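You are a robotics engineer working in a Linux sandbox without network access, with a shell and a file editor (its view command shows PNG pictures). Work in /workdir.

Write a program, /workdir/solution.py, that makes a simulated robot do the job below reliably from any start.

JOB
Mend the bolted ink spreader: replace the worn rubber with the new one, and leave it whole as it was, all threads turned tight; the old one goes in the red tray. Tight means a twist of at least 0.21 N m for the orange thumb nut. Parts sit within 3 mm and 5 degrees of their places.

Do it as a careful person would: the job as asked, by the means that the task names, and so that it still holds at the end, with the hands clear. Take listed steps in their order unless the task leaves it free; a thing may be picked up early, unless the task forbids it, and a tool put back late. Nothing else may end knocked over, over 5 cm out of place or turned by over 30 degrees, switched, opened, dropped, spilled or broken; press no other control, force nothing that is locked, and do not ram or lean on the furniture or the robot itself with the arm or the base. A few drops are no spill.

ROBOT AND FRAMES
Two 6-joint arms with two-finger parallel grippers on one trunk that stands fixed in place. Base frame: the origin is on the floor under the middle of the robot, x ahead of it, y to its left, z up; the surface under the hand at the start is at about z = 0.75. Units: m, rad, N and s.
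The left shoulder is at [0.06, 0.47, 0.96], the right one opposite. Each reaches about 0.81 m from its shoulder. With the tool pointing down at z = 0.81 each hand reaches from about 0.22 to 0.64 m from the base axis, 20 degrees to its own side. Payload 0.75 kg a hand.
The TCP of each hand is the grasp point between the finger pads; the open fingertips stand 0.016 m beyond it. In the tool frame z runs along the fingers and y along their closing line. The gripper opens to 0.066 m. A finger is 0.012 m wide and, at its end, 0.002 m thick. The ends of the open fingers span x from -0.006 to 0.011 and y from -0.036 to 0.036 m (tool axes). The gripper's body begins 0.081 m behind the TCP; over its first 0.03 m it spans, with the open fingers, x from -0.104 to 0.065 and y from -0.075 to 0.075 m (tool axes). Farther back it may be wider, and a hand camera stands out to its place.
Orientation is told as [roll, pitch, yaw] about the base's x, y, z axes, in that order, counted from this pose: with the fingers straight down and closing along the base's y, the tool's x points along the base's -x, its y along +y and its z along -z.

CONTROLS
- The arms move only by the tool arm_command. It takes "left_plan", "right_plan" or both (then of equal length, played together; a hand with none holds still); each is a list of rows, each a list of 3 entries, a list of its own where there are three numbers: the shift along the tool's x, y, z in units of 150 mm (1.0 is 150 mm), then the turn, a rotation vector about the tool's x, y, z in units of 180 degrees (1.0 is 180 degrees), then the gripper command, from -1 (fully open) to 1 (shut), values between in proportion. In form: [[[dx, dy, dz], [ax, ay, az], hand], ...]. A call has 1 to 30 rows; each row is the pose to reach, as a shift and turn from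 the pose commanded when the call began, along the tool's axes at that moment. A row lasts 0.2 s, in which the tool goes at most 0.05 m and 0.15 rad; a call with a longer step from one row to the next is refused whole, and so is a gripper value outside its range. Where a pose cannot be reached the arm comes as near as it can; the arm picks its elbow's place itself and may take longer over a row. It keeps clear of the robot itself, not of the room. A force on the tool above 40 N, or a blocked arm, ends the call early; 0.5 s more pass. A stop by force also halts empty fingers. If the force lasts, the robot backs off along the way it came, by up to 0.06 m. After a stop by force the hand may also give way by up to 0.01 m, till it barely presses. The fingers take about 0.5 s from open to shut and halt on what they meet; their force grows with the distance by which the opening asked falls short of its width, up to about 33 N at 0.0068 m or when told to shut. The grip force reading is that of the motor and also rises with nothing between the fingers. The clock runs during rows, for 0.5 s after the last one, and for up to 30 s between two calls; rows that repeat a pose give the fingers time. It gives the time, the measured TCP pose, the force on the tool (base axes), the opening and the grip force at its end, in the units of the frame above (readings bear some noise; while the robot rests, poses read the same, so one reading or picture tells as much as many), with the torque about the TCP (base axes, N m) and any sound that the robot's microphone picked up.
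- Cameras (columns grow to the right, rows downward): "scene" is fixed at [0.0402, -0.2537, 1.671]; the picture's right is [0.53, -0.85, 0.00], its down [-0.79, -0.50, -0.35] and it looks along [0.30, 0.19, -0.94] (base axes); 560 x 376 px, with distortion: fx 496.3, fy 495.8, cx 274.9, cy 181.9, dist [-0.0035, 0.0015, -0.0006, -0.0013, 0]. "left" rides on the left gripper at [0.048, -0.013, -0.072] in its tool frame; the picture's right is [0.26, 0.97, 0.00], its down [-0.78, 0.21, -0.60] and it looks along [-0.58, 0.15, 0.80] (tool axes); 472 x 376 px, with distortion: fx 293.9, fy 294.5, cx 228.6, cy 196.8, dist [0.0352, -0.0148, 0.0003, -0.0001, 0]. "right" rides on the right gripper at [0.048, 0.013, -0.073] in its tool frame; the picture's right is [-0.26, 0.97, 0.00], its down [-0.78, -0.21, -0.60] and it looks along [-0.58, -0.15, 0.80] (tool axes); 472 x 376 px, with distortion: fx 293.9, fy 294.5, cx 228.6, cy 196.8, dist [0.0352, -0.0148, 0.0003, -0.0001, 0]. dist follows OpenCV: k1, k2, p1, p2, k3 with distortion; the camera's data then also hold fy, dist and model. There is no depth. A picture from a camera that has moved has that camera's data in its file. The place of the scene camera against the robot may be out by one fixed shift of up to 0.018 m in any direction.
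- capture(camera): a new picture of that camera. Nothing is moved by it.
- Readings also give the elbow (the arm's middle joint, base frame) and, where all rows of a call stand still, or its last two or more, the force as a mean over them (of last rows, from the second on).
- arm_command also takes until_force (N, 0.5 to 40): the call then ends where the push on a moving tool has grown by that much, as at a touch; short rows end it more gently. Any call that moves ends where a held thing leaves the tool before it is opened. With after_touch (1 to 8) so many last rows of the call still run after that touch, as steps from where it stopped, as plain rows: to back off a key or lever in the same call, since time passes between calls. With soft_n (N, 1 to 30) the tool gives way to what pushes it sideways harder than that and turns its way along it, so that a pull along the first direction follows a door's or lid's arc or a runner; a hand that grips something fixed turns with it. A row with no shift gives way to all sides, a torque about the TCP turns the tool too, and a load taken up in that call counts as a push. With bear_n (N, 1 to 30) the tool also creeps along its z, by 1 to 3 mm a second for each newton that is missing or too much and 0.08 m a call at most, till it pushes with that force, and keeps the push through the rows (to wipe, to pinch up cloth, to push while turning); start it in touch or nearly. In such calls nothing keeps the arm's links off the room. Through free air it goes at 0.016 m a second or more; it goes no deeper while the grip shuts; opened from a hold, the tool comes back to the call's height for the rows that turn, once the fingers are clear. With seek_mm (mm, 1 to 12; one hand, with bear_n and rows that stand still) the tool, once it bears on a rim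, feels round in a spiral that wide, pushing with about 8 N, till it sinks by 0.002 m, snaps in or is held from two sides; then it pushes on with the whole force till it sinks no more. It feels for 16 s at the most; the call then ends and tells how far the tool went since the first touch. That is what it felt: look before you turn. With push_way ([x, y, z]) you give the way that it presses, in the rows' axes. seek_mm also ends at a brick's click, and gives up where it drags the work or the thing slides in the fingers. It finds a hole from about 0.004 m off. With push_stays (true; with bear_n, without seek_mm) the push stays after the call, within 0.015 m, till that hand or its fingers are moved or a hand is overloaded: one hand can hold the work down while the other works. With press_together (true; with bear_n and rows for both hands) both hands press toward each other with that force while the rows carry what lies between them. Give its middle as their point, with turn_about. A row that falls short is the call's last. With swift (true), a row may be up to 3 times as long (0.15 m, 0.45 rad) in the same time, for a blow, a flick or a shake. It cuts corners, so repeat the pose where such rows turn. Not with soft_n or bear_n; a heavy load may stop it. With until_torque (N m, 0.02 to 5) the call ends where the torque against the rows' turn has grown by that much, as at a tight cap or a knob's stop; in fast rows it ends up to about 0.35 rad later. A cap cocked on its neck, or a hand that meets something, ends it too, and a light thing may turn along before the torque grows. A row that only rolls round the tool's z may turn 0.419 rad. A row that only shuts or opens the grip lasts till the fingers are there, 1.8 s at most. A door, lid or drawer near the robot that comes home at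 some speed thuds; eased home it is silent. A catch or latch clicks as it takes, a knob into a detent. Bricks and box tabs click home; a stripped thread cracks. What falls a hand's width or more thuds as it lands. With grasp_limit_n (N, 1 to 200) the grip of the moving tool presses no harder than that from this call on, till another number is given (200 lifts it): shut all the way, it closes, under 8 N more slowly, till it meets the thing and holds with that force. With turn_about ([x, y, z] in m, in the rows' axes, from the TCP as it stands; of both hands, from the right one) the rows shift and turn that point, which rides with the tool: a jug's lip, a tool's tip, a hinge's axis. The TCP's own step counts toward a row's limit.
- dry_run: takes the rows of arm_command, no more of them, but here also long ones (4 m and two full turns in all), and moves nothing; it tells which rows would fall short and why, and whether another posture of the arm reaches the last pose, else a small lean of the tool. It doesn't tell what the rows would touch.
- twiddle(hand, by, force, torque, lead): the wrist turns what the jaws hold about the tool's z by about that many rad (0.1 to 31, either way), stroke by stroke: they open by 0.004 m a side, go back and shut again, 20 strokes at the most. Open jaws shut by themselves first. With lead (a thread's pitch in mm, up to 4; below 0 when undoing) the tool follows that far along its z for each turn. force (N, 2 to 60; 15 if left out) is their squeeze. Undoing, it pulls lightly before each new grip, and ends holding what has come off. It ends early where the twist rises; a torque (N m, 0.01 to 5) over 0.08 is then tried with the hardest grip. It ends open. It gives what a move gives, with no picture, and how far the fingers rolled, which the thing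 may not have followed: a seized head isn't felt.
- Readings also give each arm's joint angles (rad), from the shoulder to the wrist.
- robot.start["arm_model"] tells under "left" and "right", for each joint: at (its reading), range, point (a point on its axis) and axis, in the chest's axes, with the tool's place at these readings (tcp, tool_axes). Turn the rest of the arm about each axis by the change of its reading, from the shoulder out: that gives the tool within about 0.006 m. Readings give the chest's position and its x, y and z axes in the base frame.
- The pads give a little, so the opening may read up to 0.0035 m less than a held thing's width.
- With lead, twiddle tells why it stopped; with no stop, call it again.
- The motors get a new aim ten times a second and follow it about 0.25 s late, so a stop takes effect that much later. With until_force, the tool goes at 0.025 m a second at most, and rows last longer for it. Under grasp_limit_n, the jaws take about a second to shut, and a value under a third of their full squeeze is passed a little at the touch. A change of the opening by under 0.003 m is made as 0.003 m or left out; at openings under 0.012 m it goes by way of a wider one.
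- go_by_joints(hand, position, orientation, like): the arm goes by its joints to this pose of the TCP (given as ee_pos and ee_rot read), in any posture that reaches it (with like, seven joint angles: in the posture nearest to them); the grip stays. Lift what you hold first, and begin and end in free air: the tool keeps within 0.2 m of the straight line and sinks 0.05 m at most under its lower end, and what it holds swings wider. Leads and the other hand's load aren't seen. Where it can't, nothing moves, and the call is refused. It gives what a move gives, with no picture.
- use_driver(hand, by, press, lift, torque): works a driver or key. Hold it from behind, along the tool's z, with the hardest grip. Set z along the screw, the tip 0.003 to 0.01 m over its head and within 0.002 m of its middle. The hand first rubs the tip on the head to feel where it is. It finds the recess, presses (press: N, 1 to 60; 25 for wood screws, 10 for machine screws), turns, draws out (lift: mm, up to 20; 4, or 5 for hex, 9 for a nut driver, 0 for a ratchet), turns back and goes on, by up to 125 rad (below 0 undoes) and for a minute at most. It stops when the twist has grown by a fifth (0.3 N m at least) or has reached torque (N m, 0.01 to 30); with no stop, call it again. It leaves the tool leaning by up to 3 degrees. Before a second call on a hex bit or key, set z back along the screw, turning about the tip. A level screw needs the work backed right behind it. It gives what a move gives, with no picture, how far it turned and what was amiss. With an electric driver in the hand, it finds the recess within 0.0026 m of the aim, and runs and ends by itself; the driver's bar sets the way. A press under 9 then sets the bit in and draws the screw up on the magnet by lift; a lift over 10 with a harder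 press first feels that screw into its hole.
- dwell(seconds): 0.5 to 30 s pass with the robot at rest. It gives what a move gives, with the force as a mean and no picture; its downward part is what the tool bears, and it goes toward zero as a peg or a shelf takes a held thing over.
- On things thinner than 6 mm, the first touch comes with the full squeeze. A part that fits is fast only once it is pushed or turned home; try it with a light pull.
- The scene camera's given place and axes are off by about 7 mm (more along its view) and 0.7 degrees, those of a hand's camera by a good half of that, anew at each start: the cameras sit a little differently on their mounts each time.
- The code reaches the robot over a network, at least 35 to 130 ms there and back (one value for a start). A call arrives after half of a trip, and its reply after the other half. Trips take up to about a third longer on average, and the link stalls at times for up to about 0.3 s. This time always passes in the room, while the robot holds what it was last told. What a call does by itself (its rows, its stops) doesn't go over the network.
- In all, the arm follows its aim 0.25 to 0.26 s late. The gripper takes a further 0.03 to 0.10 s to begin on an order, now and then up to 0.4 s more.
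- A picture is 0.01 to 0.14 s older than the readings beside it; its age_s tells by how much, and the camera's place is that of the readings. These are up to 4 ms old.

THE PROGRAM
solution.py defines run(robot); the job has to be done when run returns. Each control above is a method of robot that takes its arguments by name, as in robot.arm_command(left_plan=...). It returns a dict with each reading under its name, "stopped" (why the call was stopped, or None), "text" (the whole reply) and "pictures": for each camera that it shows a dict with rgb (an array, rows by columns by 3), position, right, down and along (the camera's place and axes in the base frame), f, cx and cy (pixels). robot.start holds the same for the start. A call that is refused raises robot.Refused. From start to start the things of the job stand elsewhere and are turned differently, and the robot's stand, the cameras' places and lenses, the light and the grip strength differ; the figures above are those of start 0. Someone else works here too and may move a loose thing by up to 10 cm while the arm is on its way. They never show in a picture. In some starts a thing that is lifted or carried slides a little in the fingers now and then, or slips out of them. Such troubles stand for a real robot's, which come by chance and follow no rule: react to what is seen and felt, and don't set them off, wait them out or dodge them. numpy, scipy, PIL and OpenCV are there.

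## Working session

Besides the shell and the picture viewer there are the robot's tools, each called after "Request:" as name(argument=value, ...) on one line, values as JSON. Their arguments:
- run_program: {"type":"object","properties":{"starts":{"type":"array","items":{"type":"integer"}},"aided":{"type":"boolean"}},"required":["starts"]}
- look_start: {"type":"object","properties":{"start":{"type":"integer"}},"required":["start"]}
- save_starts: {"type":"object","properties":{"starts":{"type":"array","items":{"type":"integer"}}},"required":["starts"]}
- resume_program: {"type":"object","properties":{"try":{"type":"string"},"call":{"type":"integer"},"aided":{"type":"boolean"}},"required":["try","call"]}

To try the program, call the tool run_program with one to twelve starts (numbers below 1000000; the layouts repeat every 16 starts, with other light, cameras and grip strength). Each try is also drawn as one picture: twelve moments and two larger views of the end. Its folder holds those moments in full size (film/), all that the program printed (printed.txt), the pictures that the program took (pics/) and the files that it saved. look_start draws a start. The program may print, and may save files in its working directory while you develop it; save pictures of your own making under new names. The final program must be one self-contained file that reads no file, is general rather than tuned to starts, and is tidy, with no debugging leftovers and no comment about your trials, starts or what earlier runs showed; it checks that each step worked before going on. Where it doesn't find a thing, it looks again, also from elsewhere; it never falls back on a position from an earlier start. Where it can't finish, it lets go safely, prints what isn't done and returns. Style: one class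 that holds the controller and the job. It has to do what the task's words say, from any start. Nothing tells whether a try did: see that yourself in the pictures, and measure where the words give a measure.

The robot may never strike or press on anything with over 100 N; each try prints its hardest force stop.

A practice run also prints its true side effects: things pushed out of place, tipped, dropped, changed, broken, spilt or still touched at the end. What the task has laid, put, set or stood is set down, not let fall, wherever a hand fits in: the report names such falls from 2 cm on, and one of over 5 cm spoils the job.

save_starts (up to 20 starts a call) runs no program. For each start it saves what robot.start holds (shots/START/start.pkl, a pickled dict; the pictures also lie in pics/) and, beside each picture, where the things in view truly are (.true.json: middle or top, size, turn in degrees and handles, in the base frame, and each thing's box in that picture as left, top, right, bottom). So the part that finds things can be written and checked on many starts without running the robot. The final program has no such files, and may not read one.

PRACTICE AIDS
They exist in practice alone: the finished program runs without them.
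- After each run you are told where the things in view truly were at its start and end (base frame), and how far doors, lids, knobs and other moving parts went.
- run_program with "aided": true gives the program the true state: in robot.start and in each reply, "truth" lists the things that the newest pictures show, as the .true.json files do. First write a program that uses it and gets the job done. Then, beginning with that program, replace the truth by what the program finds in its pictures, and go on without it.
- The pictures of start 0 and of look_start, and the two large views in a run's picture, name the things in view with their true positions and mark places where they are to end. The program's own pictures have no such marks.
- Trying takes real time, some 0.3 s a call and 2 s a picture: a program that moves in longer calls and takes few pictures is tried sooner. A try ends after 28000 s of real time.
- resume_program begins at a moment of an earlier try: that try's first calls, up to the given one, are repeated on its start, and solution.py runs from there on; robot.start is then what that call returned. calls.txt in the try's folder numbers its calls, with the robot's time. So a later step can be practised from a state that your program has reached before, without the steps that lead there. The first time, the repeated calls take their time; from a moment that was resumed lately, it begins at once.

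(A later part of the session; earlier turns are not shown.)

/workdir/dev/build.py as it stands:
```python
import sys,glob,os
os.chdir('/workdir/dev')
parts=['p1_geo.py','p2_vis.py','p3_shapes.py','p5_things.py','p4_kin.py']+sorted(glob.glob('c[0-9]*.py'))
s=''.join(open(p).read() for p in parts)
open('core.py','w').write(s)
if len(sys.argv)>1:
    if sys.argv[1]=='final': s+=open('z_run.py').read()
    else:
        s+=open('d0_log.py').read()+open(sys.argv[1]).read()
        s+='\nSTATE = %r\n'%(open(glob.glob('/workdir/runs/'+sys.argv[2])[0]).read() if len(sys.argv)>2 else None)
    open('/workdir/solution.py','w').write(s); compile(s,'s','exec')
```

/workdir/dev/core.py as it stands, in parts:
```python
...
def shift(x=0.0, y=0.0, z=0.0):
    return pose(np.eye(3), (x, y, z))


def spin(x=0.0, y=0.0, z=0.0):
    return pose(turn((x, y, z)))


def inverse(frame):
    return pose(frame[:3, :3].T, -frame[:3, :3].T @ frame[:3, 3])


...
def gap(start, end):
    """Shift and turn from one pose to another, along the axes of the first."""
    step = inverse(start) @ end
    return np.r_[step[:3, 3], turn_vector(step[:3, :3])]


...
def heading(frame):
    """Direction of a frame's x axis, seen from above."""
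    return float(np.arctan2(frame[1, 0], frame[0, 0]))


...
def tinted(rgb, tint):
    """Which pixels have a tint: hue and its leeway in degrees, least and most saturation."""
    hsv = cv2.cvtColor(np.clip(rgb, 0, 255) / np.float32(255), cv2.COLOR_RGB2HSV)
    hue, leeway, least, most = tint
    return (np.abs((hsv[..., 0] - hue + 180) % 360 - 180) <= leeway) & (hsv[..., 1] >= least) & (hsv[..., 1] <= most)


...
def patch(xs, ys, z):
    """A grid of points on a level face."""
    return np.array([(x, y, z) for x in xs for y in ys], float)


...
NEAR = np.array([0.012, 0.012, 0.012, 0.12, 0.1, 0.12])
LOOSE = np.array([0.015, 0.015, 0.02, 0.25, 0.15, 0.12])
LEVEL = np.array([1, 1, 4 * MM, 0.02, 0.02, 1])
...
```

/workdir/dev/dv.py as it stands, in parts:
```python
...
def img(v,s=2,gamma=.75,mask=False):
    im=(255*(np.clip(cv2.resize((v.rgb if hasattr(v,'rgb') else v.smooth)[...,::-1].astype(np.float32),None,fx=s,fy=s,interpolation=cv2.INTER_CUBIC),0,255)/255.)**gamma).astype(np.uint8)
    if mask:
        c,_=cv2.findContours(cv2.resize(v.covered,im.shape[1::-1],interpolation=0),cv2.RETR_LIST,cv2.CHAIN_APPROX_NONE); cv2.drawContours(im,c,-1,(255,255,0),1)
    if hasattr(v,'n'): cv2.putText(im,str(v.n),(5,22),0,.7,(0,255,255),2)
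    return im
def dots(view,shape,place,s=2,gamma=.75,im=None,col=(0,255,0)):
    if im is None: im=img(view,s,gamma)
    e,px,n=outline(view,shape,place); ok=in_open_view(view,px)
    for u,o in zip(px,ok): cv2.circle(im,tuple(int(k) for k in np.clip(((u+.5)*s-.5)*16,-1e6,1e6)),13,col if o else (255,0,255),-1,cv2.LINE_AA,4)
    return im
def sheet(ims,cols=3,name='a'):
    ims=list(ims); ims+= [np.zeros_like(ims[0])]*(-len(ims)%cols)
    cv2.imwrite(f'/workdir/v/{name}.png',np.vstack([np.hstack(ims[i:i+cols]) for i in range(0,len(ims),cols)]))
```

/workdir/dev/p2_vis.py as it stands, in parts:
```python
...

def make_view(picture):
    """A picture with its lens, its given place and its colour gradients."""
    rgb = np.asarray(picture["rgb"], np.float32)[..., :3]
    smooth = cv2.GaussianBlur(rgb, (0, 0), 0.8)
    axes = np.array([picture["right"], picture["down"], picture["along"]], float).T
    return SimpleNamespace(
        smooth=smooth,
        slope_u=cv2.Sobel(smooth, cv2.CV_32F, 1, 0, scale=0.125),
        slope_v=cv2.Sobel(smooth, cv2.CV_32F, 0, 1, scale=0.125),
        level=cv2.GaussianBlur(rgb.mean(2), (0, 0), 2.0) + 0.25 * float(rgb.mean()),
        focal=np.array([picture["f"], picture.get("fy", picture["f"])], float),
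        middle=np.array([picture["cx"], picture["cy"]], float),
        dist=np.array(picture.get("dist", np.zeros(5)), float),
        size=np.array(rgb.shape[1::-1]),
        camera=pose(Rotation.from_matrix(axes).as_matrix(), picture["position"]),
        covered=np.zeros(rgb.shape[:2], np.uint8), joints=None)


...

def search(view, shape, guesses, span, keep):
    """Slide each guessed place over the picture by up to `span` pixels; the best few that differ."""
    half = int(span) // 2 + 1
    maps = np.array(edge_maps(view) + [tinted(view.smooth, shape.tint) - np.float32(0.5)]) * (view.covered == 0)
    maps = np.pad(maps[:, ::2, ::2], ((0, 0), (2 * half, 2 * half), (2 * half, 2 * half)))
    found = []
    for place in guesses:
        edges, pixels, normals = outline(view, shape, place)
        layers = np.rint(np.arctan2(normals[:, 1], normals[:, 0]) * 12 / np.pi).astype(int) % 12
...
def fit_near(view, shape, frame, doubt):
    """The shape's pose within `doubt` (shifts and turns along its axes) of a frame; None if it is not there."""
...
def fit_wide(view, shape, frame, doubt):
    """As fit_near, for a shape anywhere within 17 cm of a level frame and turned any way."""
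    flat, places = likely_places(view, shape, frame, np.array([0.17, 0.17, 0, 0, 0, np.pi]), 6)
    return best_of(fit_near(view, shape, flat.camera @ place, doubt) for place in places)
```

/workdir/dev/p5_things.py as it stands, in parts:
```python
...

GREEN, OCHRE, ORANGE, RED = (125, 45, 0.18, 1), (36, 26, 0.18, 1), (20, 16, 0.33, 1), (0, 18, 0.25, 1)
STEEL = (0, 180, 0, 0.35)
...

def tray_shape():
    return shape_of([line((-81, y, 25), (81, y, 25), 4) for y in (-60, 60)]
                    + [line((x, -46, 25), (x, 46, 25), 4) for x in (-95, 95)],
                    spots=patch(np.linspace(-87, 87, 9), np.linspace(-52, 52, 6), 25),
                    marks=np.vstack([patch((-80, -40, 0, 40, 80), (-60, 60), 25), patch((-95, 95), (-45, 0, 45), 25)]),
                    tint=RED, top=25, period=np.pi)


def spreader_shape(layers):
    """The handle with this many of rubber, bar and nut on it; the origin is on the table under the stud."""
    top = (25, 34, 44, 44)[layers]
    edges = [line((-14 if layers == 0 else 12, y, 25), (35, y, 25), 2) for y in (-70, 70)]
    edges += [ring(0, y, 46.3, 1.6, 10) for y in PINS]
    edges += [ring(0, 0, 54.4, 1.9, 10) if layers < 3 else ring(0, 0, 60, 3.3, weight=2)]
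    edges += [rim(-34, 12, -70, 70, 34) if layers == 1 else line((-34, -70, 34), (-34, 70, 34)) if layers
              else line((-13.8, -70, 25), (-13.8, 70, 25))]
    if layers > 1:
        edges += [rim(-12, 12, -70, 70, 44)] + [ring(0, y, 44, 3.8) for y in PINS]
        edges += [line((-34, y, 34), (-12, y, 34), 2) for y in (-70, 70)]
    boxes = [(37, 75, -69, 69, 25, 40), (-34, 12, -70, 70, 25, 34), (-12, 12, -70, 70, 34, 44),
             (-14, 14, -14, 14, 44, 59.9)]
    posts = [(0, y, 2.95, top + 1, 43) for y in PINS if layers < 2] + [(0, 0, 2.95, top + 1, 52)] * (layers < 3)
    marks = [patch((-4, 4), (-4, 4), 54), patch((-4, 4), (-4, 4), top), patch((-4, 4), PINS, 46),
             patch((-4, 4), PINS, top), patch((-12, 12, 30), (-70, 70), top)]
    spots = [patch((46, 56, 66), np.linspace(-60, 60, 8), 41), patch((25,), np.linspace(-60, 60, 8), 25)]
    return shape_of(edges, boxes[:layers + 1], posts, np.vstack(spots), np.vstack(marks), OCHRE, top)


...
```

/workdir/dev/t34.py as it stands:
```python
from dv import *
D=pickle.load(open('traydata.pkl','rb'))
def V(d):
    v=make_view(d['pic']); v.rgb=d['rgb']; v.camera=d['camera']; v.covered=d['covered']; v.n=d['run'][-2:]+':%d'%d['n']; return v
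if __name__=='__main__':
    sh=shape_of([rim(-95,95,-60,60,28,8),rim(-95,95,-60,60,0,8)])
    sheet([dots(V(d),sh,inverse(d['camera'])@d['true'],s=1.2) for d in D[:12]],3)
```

View /workdir/v/a.png

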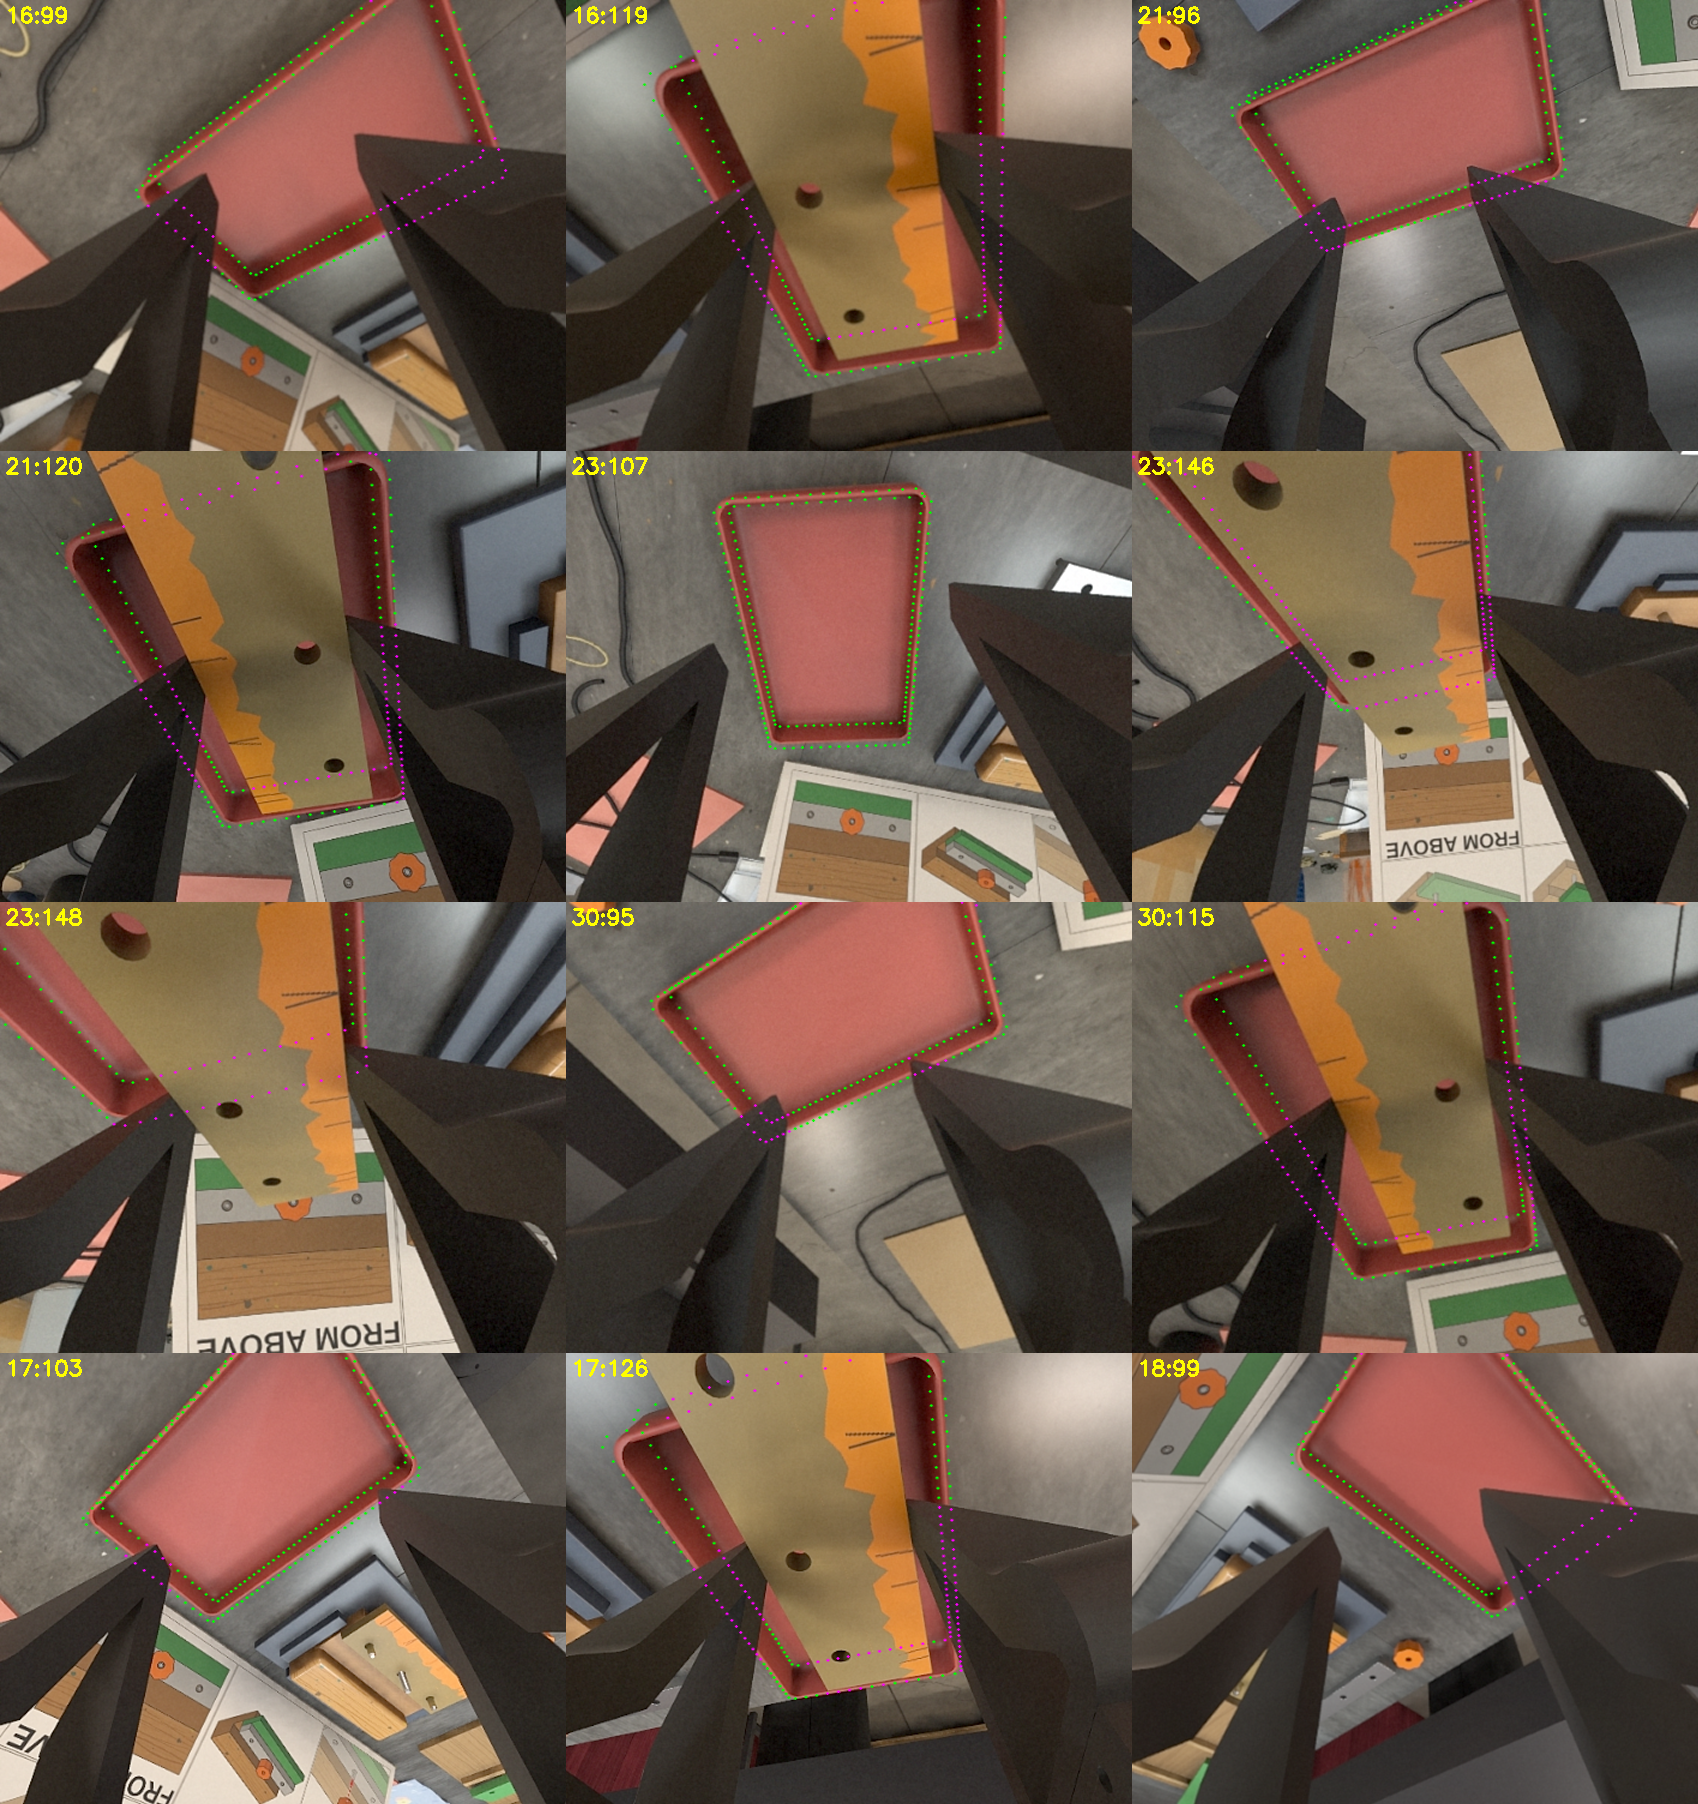

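```bash
cd /workdir/dev; cat > t35.py <<'E'
from t34 import *
ims=[]
for d in D[int(sys.argv[1]):int(sys.argv[1])+10]:
    v=V(d); m=tinted(v.smooth,(4,11,.28,1)); a=img(v,1); b=np.where(m[...,None],np.uint8([40,40,220]),a//3); b[v.covered>0]=(60,60,0)
    ims+= [a,b.astype(np.uint8)]
sheet(ims,4)
E
python3 t35.py 22
```

```text
(no output)
```

View /workdir/v/a.png

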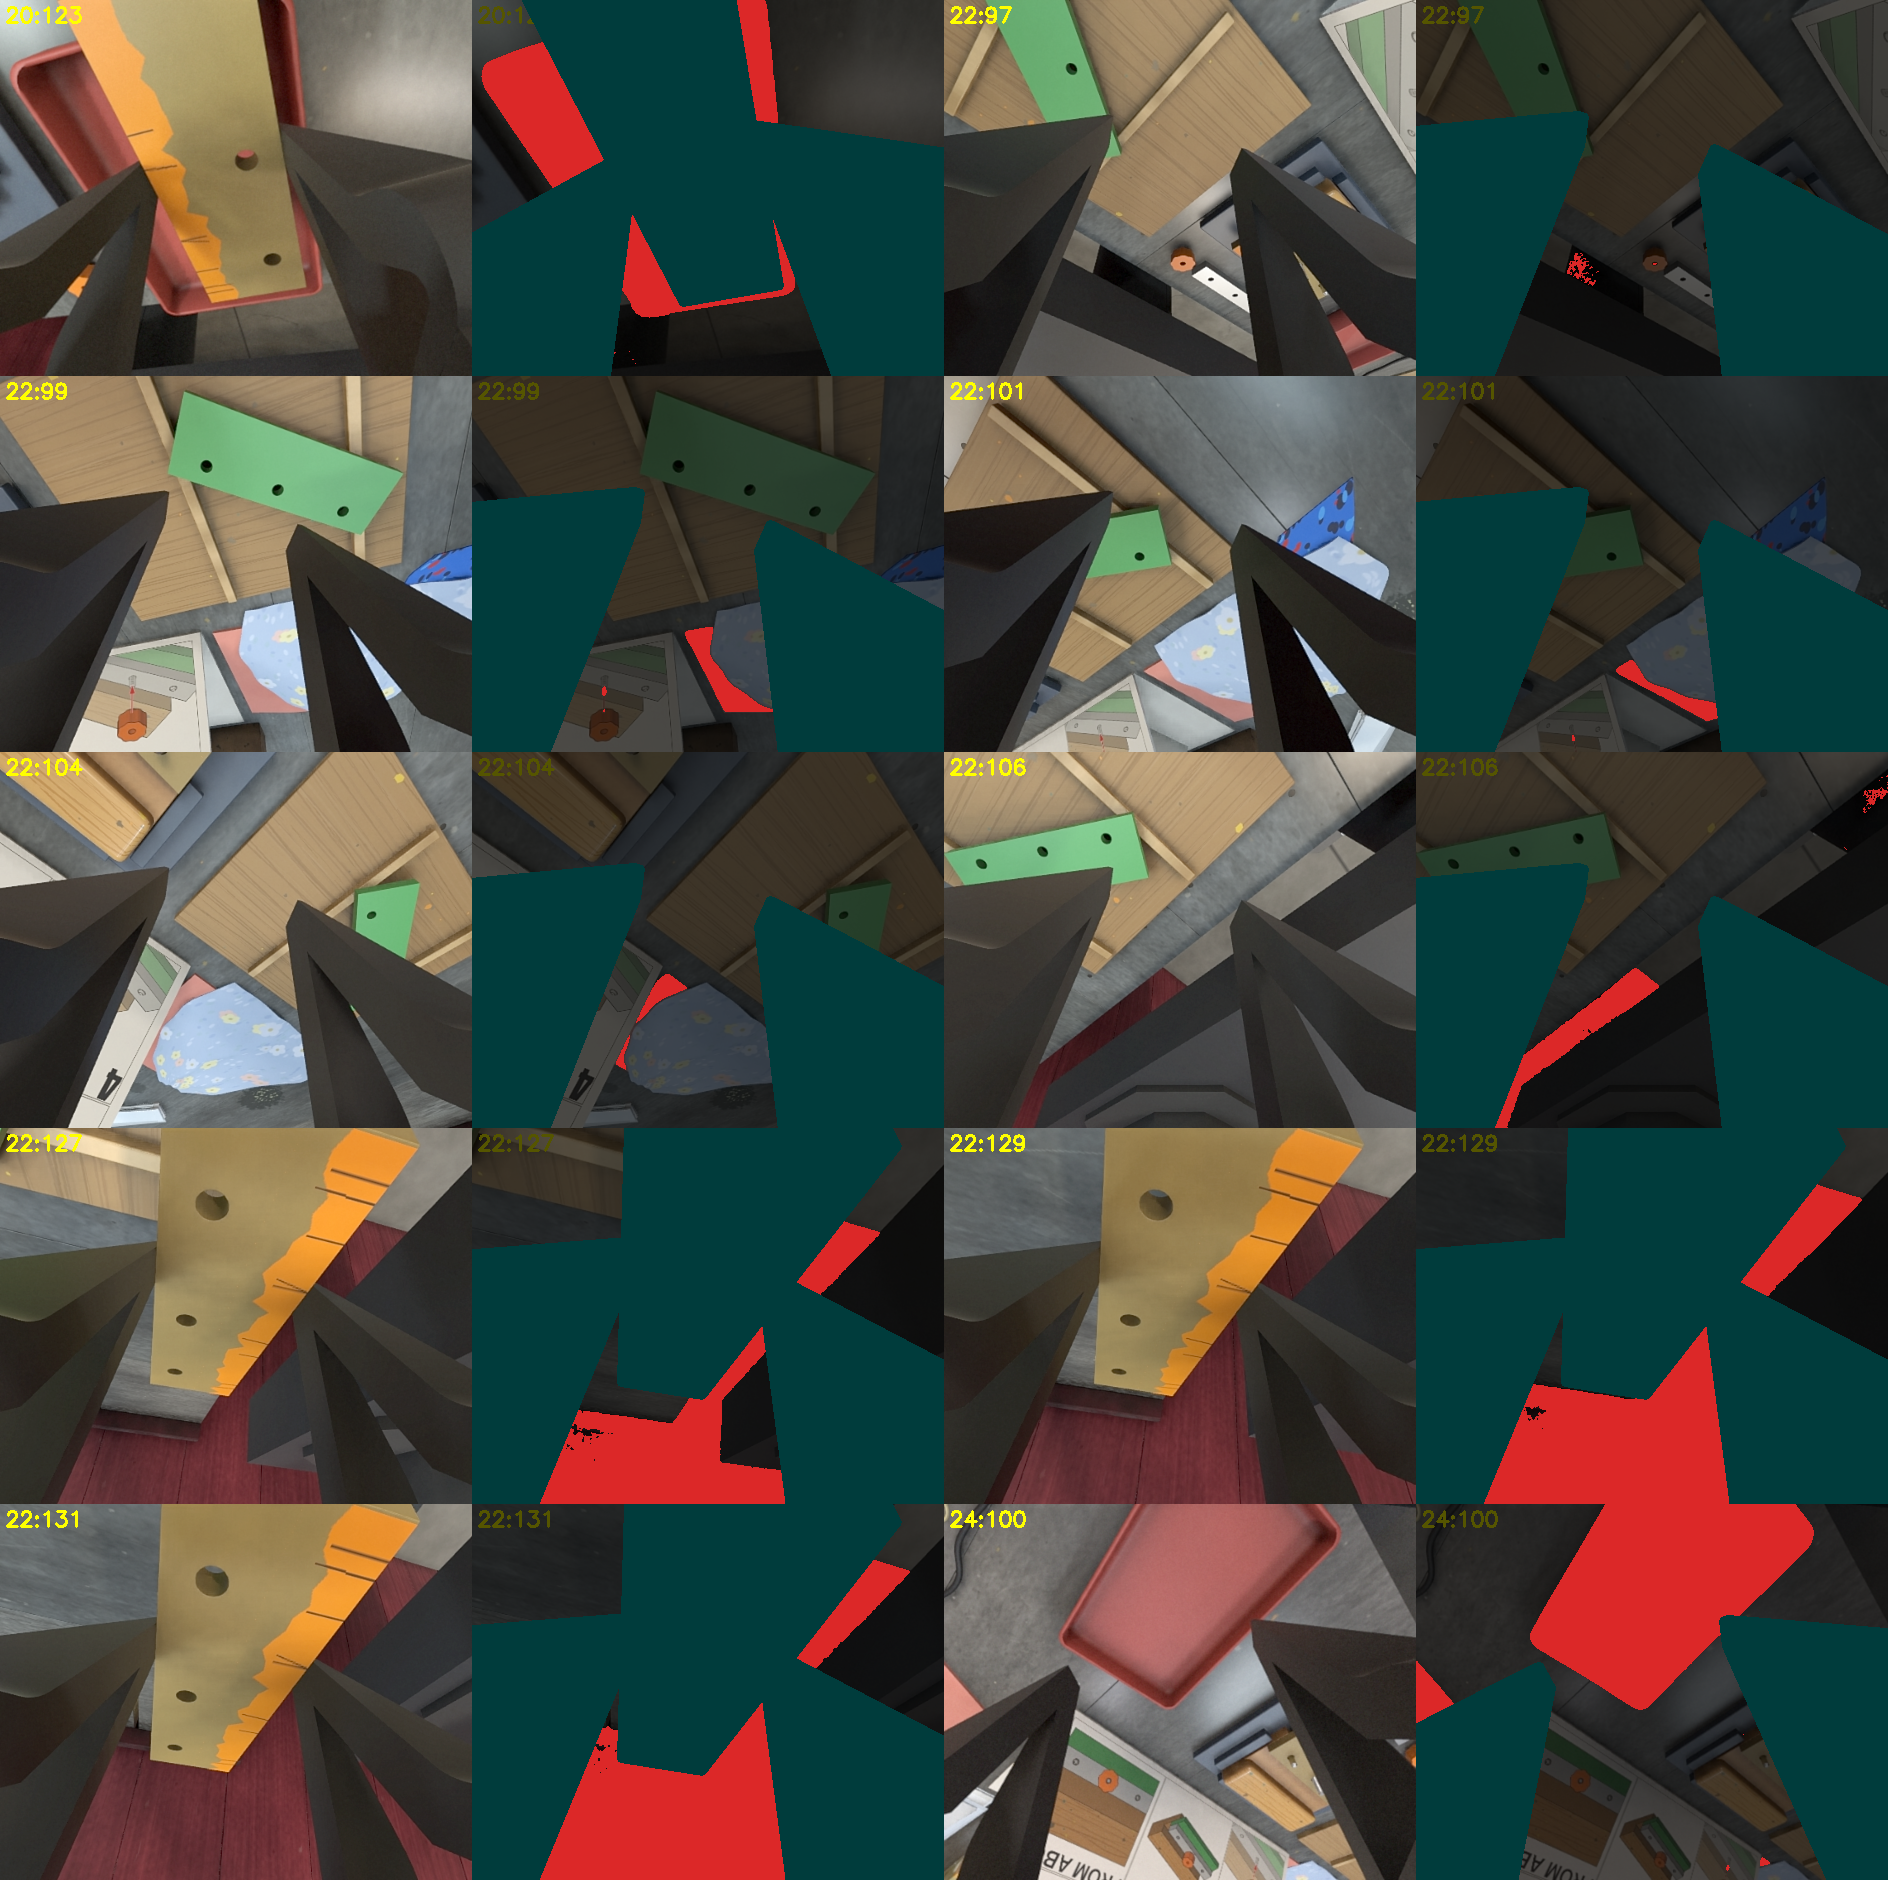

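```bash
cd /workdir/dev; mkdir -p ../bak/ctx5 && cp p*.py c[0-9]*.py ../bak/ctx5/; python3 - <<'E'
import re
def sub(path,a,b):
    s=open(path).read(); assert s.count(a)==1,(path,a,s.count(a)); open(path,'w').write(s.replace(a,b))
sub('p2_vis.py','''def make_view(picture):
    """A picture with its lens, its given place and its colour gradients."""
    rgb = np.asarray(picture["rgb"], np.float32)[..., :3]
    smooth = cv2.GaussianBlur(rgb, (0, 0), 0.8)
    axes = np.array([picture["right"], picture["down"], picture["along"]], float).T
    return SimpleNamespace(
        smooth=smooth,
        slope_u=cv2.Sobel(smooth, cv2.CV_32F, 1, 0, scale=0.125),
        slope_v=cv2.Sobel(smooth, cv2.CV_32F, 0, 1, scale=0.125),
        level=cv2.GaussianBlur(rgb.mean(2), (0, 0), 2.0) + 0.25 * float(rgb.mean()),
''','''def shading(rgb):
    """A picture's smoothed colours, their gradients and the level of brightness."""
    smooth = cv2.GaussianBlur(rgb, (0, 0), 0.8)
    return dict(smooth=smooth,
                slope_u=cv2.Sobel(smooth, cv2.CV_32F, 1, 0, scale=0.125),
                slope_v=cv2.Sobel(smooth, cv2.CV_32F, 0, 1, scale=0.125),
                level=cv2.GaussianBlur(rgb.mean(2), (0, 0), 2.0) + 0.25 * float(rgb.mean()))


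def make_view(picture):
    """A picture with its lens and its given place."""
    rgb = np.asarray(picture["rgb"], np.float32)[..., :3]
    axes = np.array([picture["right"], picture["down"], picture["along"]], float).T
    return SimpleNamespace(
        **shading(rgb),
''')
sub('p2_vis.py','''def search(view''','''def silhouettes(view, tint):
    """A view in which nothing is left but the silhouettes of what has a tint."""
    colour = cv2.cvtColor(np.float32([[[tint[0] % 360, 0.8, 200]]]), cv2.COLOR_HSV2RGB)
    rgb = np.where(tinted(view.smooth, tint)[..., None], colour, np.float32(90))
    return SimpleNamespace(**{**vars(view), **shading(rgb)})


def search(view''')
sub('p5_things.py','(0, 18, 0.25, 1)','(3, 13, 0.28, 1)')
sub('p5_things.py','''                    spots=patch(np.linspace(-87, 87, 9), np.linspace(-52, 52, 6), 25),''','''                    spots=np.vstack([patch(np.linspace(-80, 80, 13), (-54, 54), 25),
                                     patch((-89, 89), np.linspace(-42, 42, 7), 25)]),''')
E
python3 build.py; cat > t36.py <<'E'
from t34 import *
sh=tray_shape()
for d in D:
    v=silhouettes(V(d),RED); o=[v.n,'H' if d['held'] else ' ']
    for f in (fit_near(v,sh,d['true']@shift(.006,-.006)@spin(z=.05),np.minimum(NEAR,LEVEL)),fit_wide(v,sh,shift(*d['asked'][0][:2,3]),np.minimum(LOOSE,LEVEL))):
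        if f:
            e=gap(d['true'],f.frame); o.append('| %.2f %.2f %.2f %s %5.1f'%(f.match,f.count/f.total,f.tint,(e[:3]*1e3).round(),(np.degrees(heading(inverse(d['true'])@f.frame))+90)%180-90))
        else: o.append('| none')
    print(*o)
E
time python3 t36.py
```

```text
16:99   | none | none
16:119 H | 0.94 0.42 1.00 [ 1. -1.  3.]   0.5 | 0.94 0.42 1.00 [ 1. -1.  3.]   0.5
21:96   | 0.92 0.71 1.00 [-1.  1.  4.]   0.6 | 0.92 0.71 1.00 [-1.  1.  4.]   0.6
21:120 H | 0.91 0.43 1.00 [-3.  1.  3.]   0.7 | 0.91 0.43 1.00 [-3.  1.  3.]   0.8
23:107   | 0.96 0.96 1.00 [-7.  0.  5.]   0.3 | 0.96 0.96 1.00 [-7.  0.  5.]   0.3
23:146 H | 0.95 0.31 1.00 [6. 0. 3.]   0.2 | 0.97 0.32 1.00 [-54.   0.   3.]   0.3
23:148 H | none | none
30:95   | 0.97 0.65 1.00 [-1.  2.  6.]  -0.3 | 0.97 0.65 1.00 [-1.  2.  6.]  -0.3
30:115 H | 0.94 0.44 1.00 [-3.  0.  5.]  -0.2 | 0.94 0.44 1.00 [-3.  0.  5.]  -0.2
17:103   | 0.97 0.72 1.00 [-2. -1.  3.]  -0.2 | 0.97 0.72 1.00 [-2. -1.  3.]  -0.3
17:126 H | 0.84 0.39 1.00 [ 2. -0.  4.]   0.2 | 0.86 0.39 1.00 [1. 0. 4.]   0.1
18:99   | 0.96 0.61 1.00 [ 1. -1.  6.]   0.2 | 0.96 0.61 1.00 [ 1. -1.  6.]   0.2
18:121 H | none | none
19:98   | none | none
19:100   | none | none
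19:102   | none | none
19:104   | none | none
19:106   | none | none
19:108   | none | none
19:111   | none | none
19:138 H | none | none
20:100   | none | none
20:123 H | 0.92 0.42 1.00 [-0.  2.  5.]   0.1 | 0.92 0.42 1.00 [-0.  2.  5.]   0.1
22:97   | none | none
22:99   | none | none
22:101   | none | none
22:104   | none | none
22:106   | none | none
22:127 H | none | none
22:129 H | none | none
22:131 H | none | none
24:100   | 0.92 0.63 1.00 [-4. -2.  2.]  -0.3 | 0.92 0.63 1.00 [-4. -2.  2.]  -0.3
24:120 H | 0.91 0.33 1.00 [-6. -0.  3.]   0.1 | 0.91 0.33 1.00 [-6. -0.  3.]   0.1
25:106   | 0.93 0.63 1.00 [1. 0. 5.]  -0.3 | 0.93 0.63 1.00 [1. 0. 5.]  -0.3
25:127 H | 0.92 0.47 1.00 [ 2. -0.  4.]   0.1 | 0.92 0.47 1.00 [ 2. -0.  4.]   0.1
26:104   | 0.88 0.71 1.00 [-0.  3.  7.]   0.4 | 0.88 0.71 1.00 [-0.  3.  7.]   0.5
26:125 H | 0.96 0.49 1.00 [-2.  1.  5.]   0.4 | 0.96 0.49 1.00 [-2.  1.  5.]   0.4
27:107   | none | none
27:131 H | 0.94 0.45 1.00 [-2.  1.  5.]   0.0 | 0.95 0.45 1.00 [-2.  1.  5.]   0.0
28:100   | 0.71 0.55 1.00 [-1.  6.  5.]   0.3 | 0.72 0.55 1.00 [-1.  6.  5.]   0.3
28:123 H | 0.95 0.42 1.00 [0. 0. 3.]   0.2 | 0.95 0.42 1.00 [0. 0. 3.]   0.1
29:98   | none | none
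29:101   | none | none
29:145 H | none | none
29:147 H | none | none
31:105   | 0.95 0.52 1.00 [1. 1. 4.]  -0.1 | 0.95 0.52 1.00 [1. 1. 4.]  -0.2
31:127 H | 0.96 0.50 1.00 [-1.  2.  4.]  -0.1 | 0.96 0.50 1.00 [-1.  2.  4.]  -0.1
real	0m34.112s
user	0m33.898s
sys	0m0.471s
```

```bash
cd /workdir/dev; python3 - <<'E'
s=open('p5_things.py').read()
a=s.index('def tray_shape'); b=s.index('def spreader_shape')
s=s[:a]+s[a:b].replace(', 25)',', 28)').replace('top=25','top=28')+s[b:]
open('p5_things.py','w').write(s)
E
python3 build.py; python3 t36.py | grep -vE '^(22|29)'; cat > t37.py <<'E'
from t34 import *
ims=[]
for d in D:
    v=V(d)
    if v.n not in sys.argv: continue
    s=silhouettes(v,RED); del s.rgb
    ims+=[dots(v,tray_shape(),inverse(v.camera)@d['true'],s=1),dots(s,tray_shape(),inverse(v.camera)@d['true'],s=1)]
sheet(ims,4)
E
python3 t37.py 16:99 20:100 27:107 18:121 19:111 19:138 28:100 23:148
```

```text
16:99   | 0.85 0.57 1.00 [ 1. -7.  6.]   0.5 | 0.85 0.57 1.00 [ 1. -7.  6.]   0.4
16:119 H | 0.94 0.42 1.00 [ 1. -1.  0.]   0.5 | 0.94 0.42 1.00 [ 1. -1.  0.]   0.5
21:96   | 0.92 0.71 1.00 [-1.  1.  2.]   0.6 | 0.93 0.71 1.00 [-1.  1.  2.]   0.6
21:120 H | 0.91 0.43 1.00 [-3.  1.  0.]   0.8 | 0.92 0.43 1.00 [-3.  1.  0.]   0.8
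23:107   | 0.96 0.96 1.00 [-7.  0.  2.]   0.3 | 0.96 0.96 1.00 [-7.  0.  2.]   0.3
23:146 H | 0.95 0.31 1.00 [6. 0. 0.]   0.3 | 0.97 0.32 1.00 [-9.  0.  0.]   0.3
23:148 H | none | none
30:95   | 0.97 0.65 1.00 [-1.  2.  3.]  -0.3 | 0.97 0.65 1.00 [-1.  2.  3.]  -0.3
30:115 H | 0.94 0.44 1.00 [-3.  0.  2.]  -0.2 | 0.94 0.44 1.00 [-3.  0.  2.]  -0.2
17:103   | 0.97 0.72 1.00 [-2. -1.  0.]  -0.2 | 0.97 0.72 1.00 [-2. -1.  0.]  -0.3
17:126 H | 0.84 0.39 1.00 [ 2. -0.  1.]   0.2 | 0.86 0.39 1.00 [1. 0. 1.]   0.1
18:99   | 0.96 0.61 1.00 [ 0. -1.  3.]   0.2 | 0.96 0.61 1.00 [ 0. -1.  3.]   0.3
18:121 H | none | none
19:98   | none | none
19:100   | none | none
19:102   | none | none
19:104   | none | none
19:106   | none | none
19:108   | none | none
19:111   | none | none
19:138 H | none | none
20:100   | 0.98 0.80 1.00 [1. 1. 6.]   0.2 | 0.98 0.80 1.00 [1. 1. 6.]   0.2
20:123 H | 0.92 0.42 1.00 [-0.  2.  2.]   0.1 | 0.92 0.42 1.00 [-0.  2.  2.]   0.1
24:100   | 0.92 0.63 1.00 [-4. -2. -1.]  -0.3 | 0.92 0.63 1.00 [-4. -2. -1.]  -0.3
24:120 H | 0.91 0.33 1.00 [-6. -0. -0.]   0.1 | 0.91 0.33 1.00 [-6. -0. -0.]   0.1
25:106   | 0.93 0.63 1.00 [1. 0. 2.]  -0.3 | 0.93 0.63 1.00 [1. 0. 2.]  -0.3
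25:127 H | 0.92 0.47 1.00 [ 2. -0.  1.]   0.1 | 0.92 0.47 1.00 [ 2. -0.  1.]   0.0
26:104   | 0.88 0.71 1.00 [-0.  3.  5.]   0.4 | 0.88 0.71 1.00 [-0.  3.  5.]   0.4
26:125 H | 0.96 0.49 1.00 [-2.  1.  2.]   0.4 | 0.96 0.49 1.00 [-2.  1.  2.]   0.4
27:107   | 0.89 0.59 1.00 [-0.  5.  7.]  -0.1 | 0.89 0.59 1.00 [-0.  5.  7.]  -0.1
27:131 H | 0.94 0.45 1.00 [-2.  1.  2.]   0.0 | 0.94 0.45 1.00 [-2.  1.  2.]   0.0
28:100   | 0.74 0.56 1.00 [-1.  6.  3.]   0.2 | 0.74 0.57 1.00 [-1.  5.  3.]   0.1
28:123 H | 0.95 0.42 1.00 [0. 0. 0.]   0.2 | 0.95 0.42 1.00 [0. 0. 0.]   0.1
31:105   | 0.94 0.52 1.00 [1. 1. 1.]  -0.2 | 0.94 0.52 1.00 [1. 1. 1.]  -0.2
31:127 H | 0.96 0.50 1.00 [-1.  2.  1.]  -0.1 | 0.96 0.50 1.00 [-1.  2.  1.]  -0.1
```

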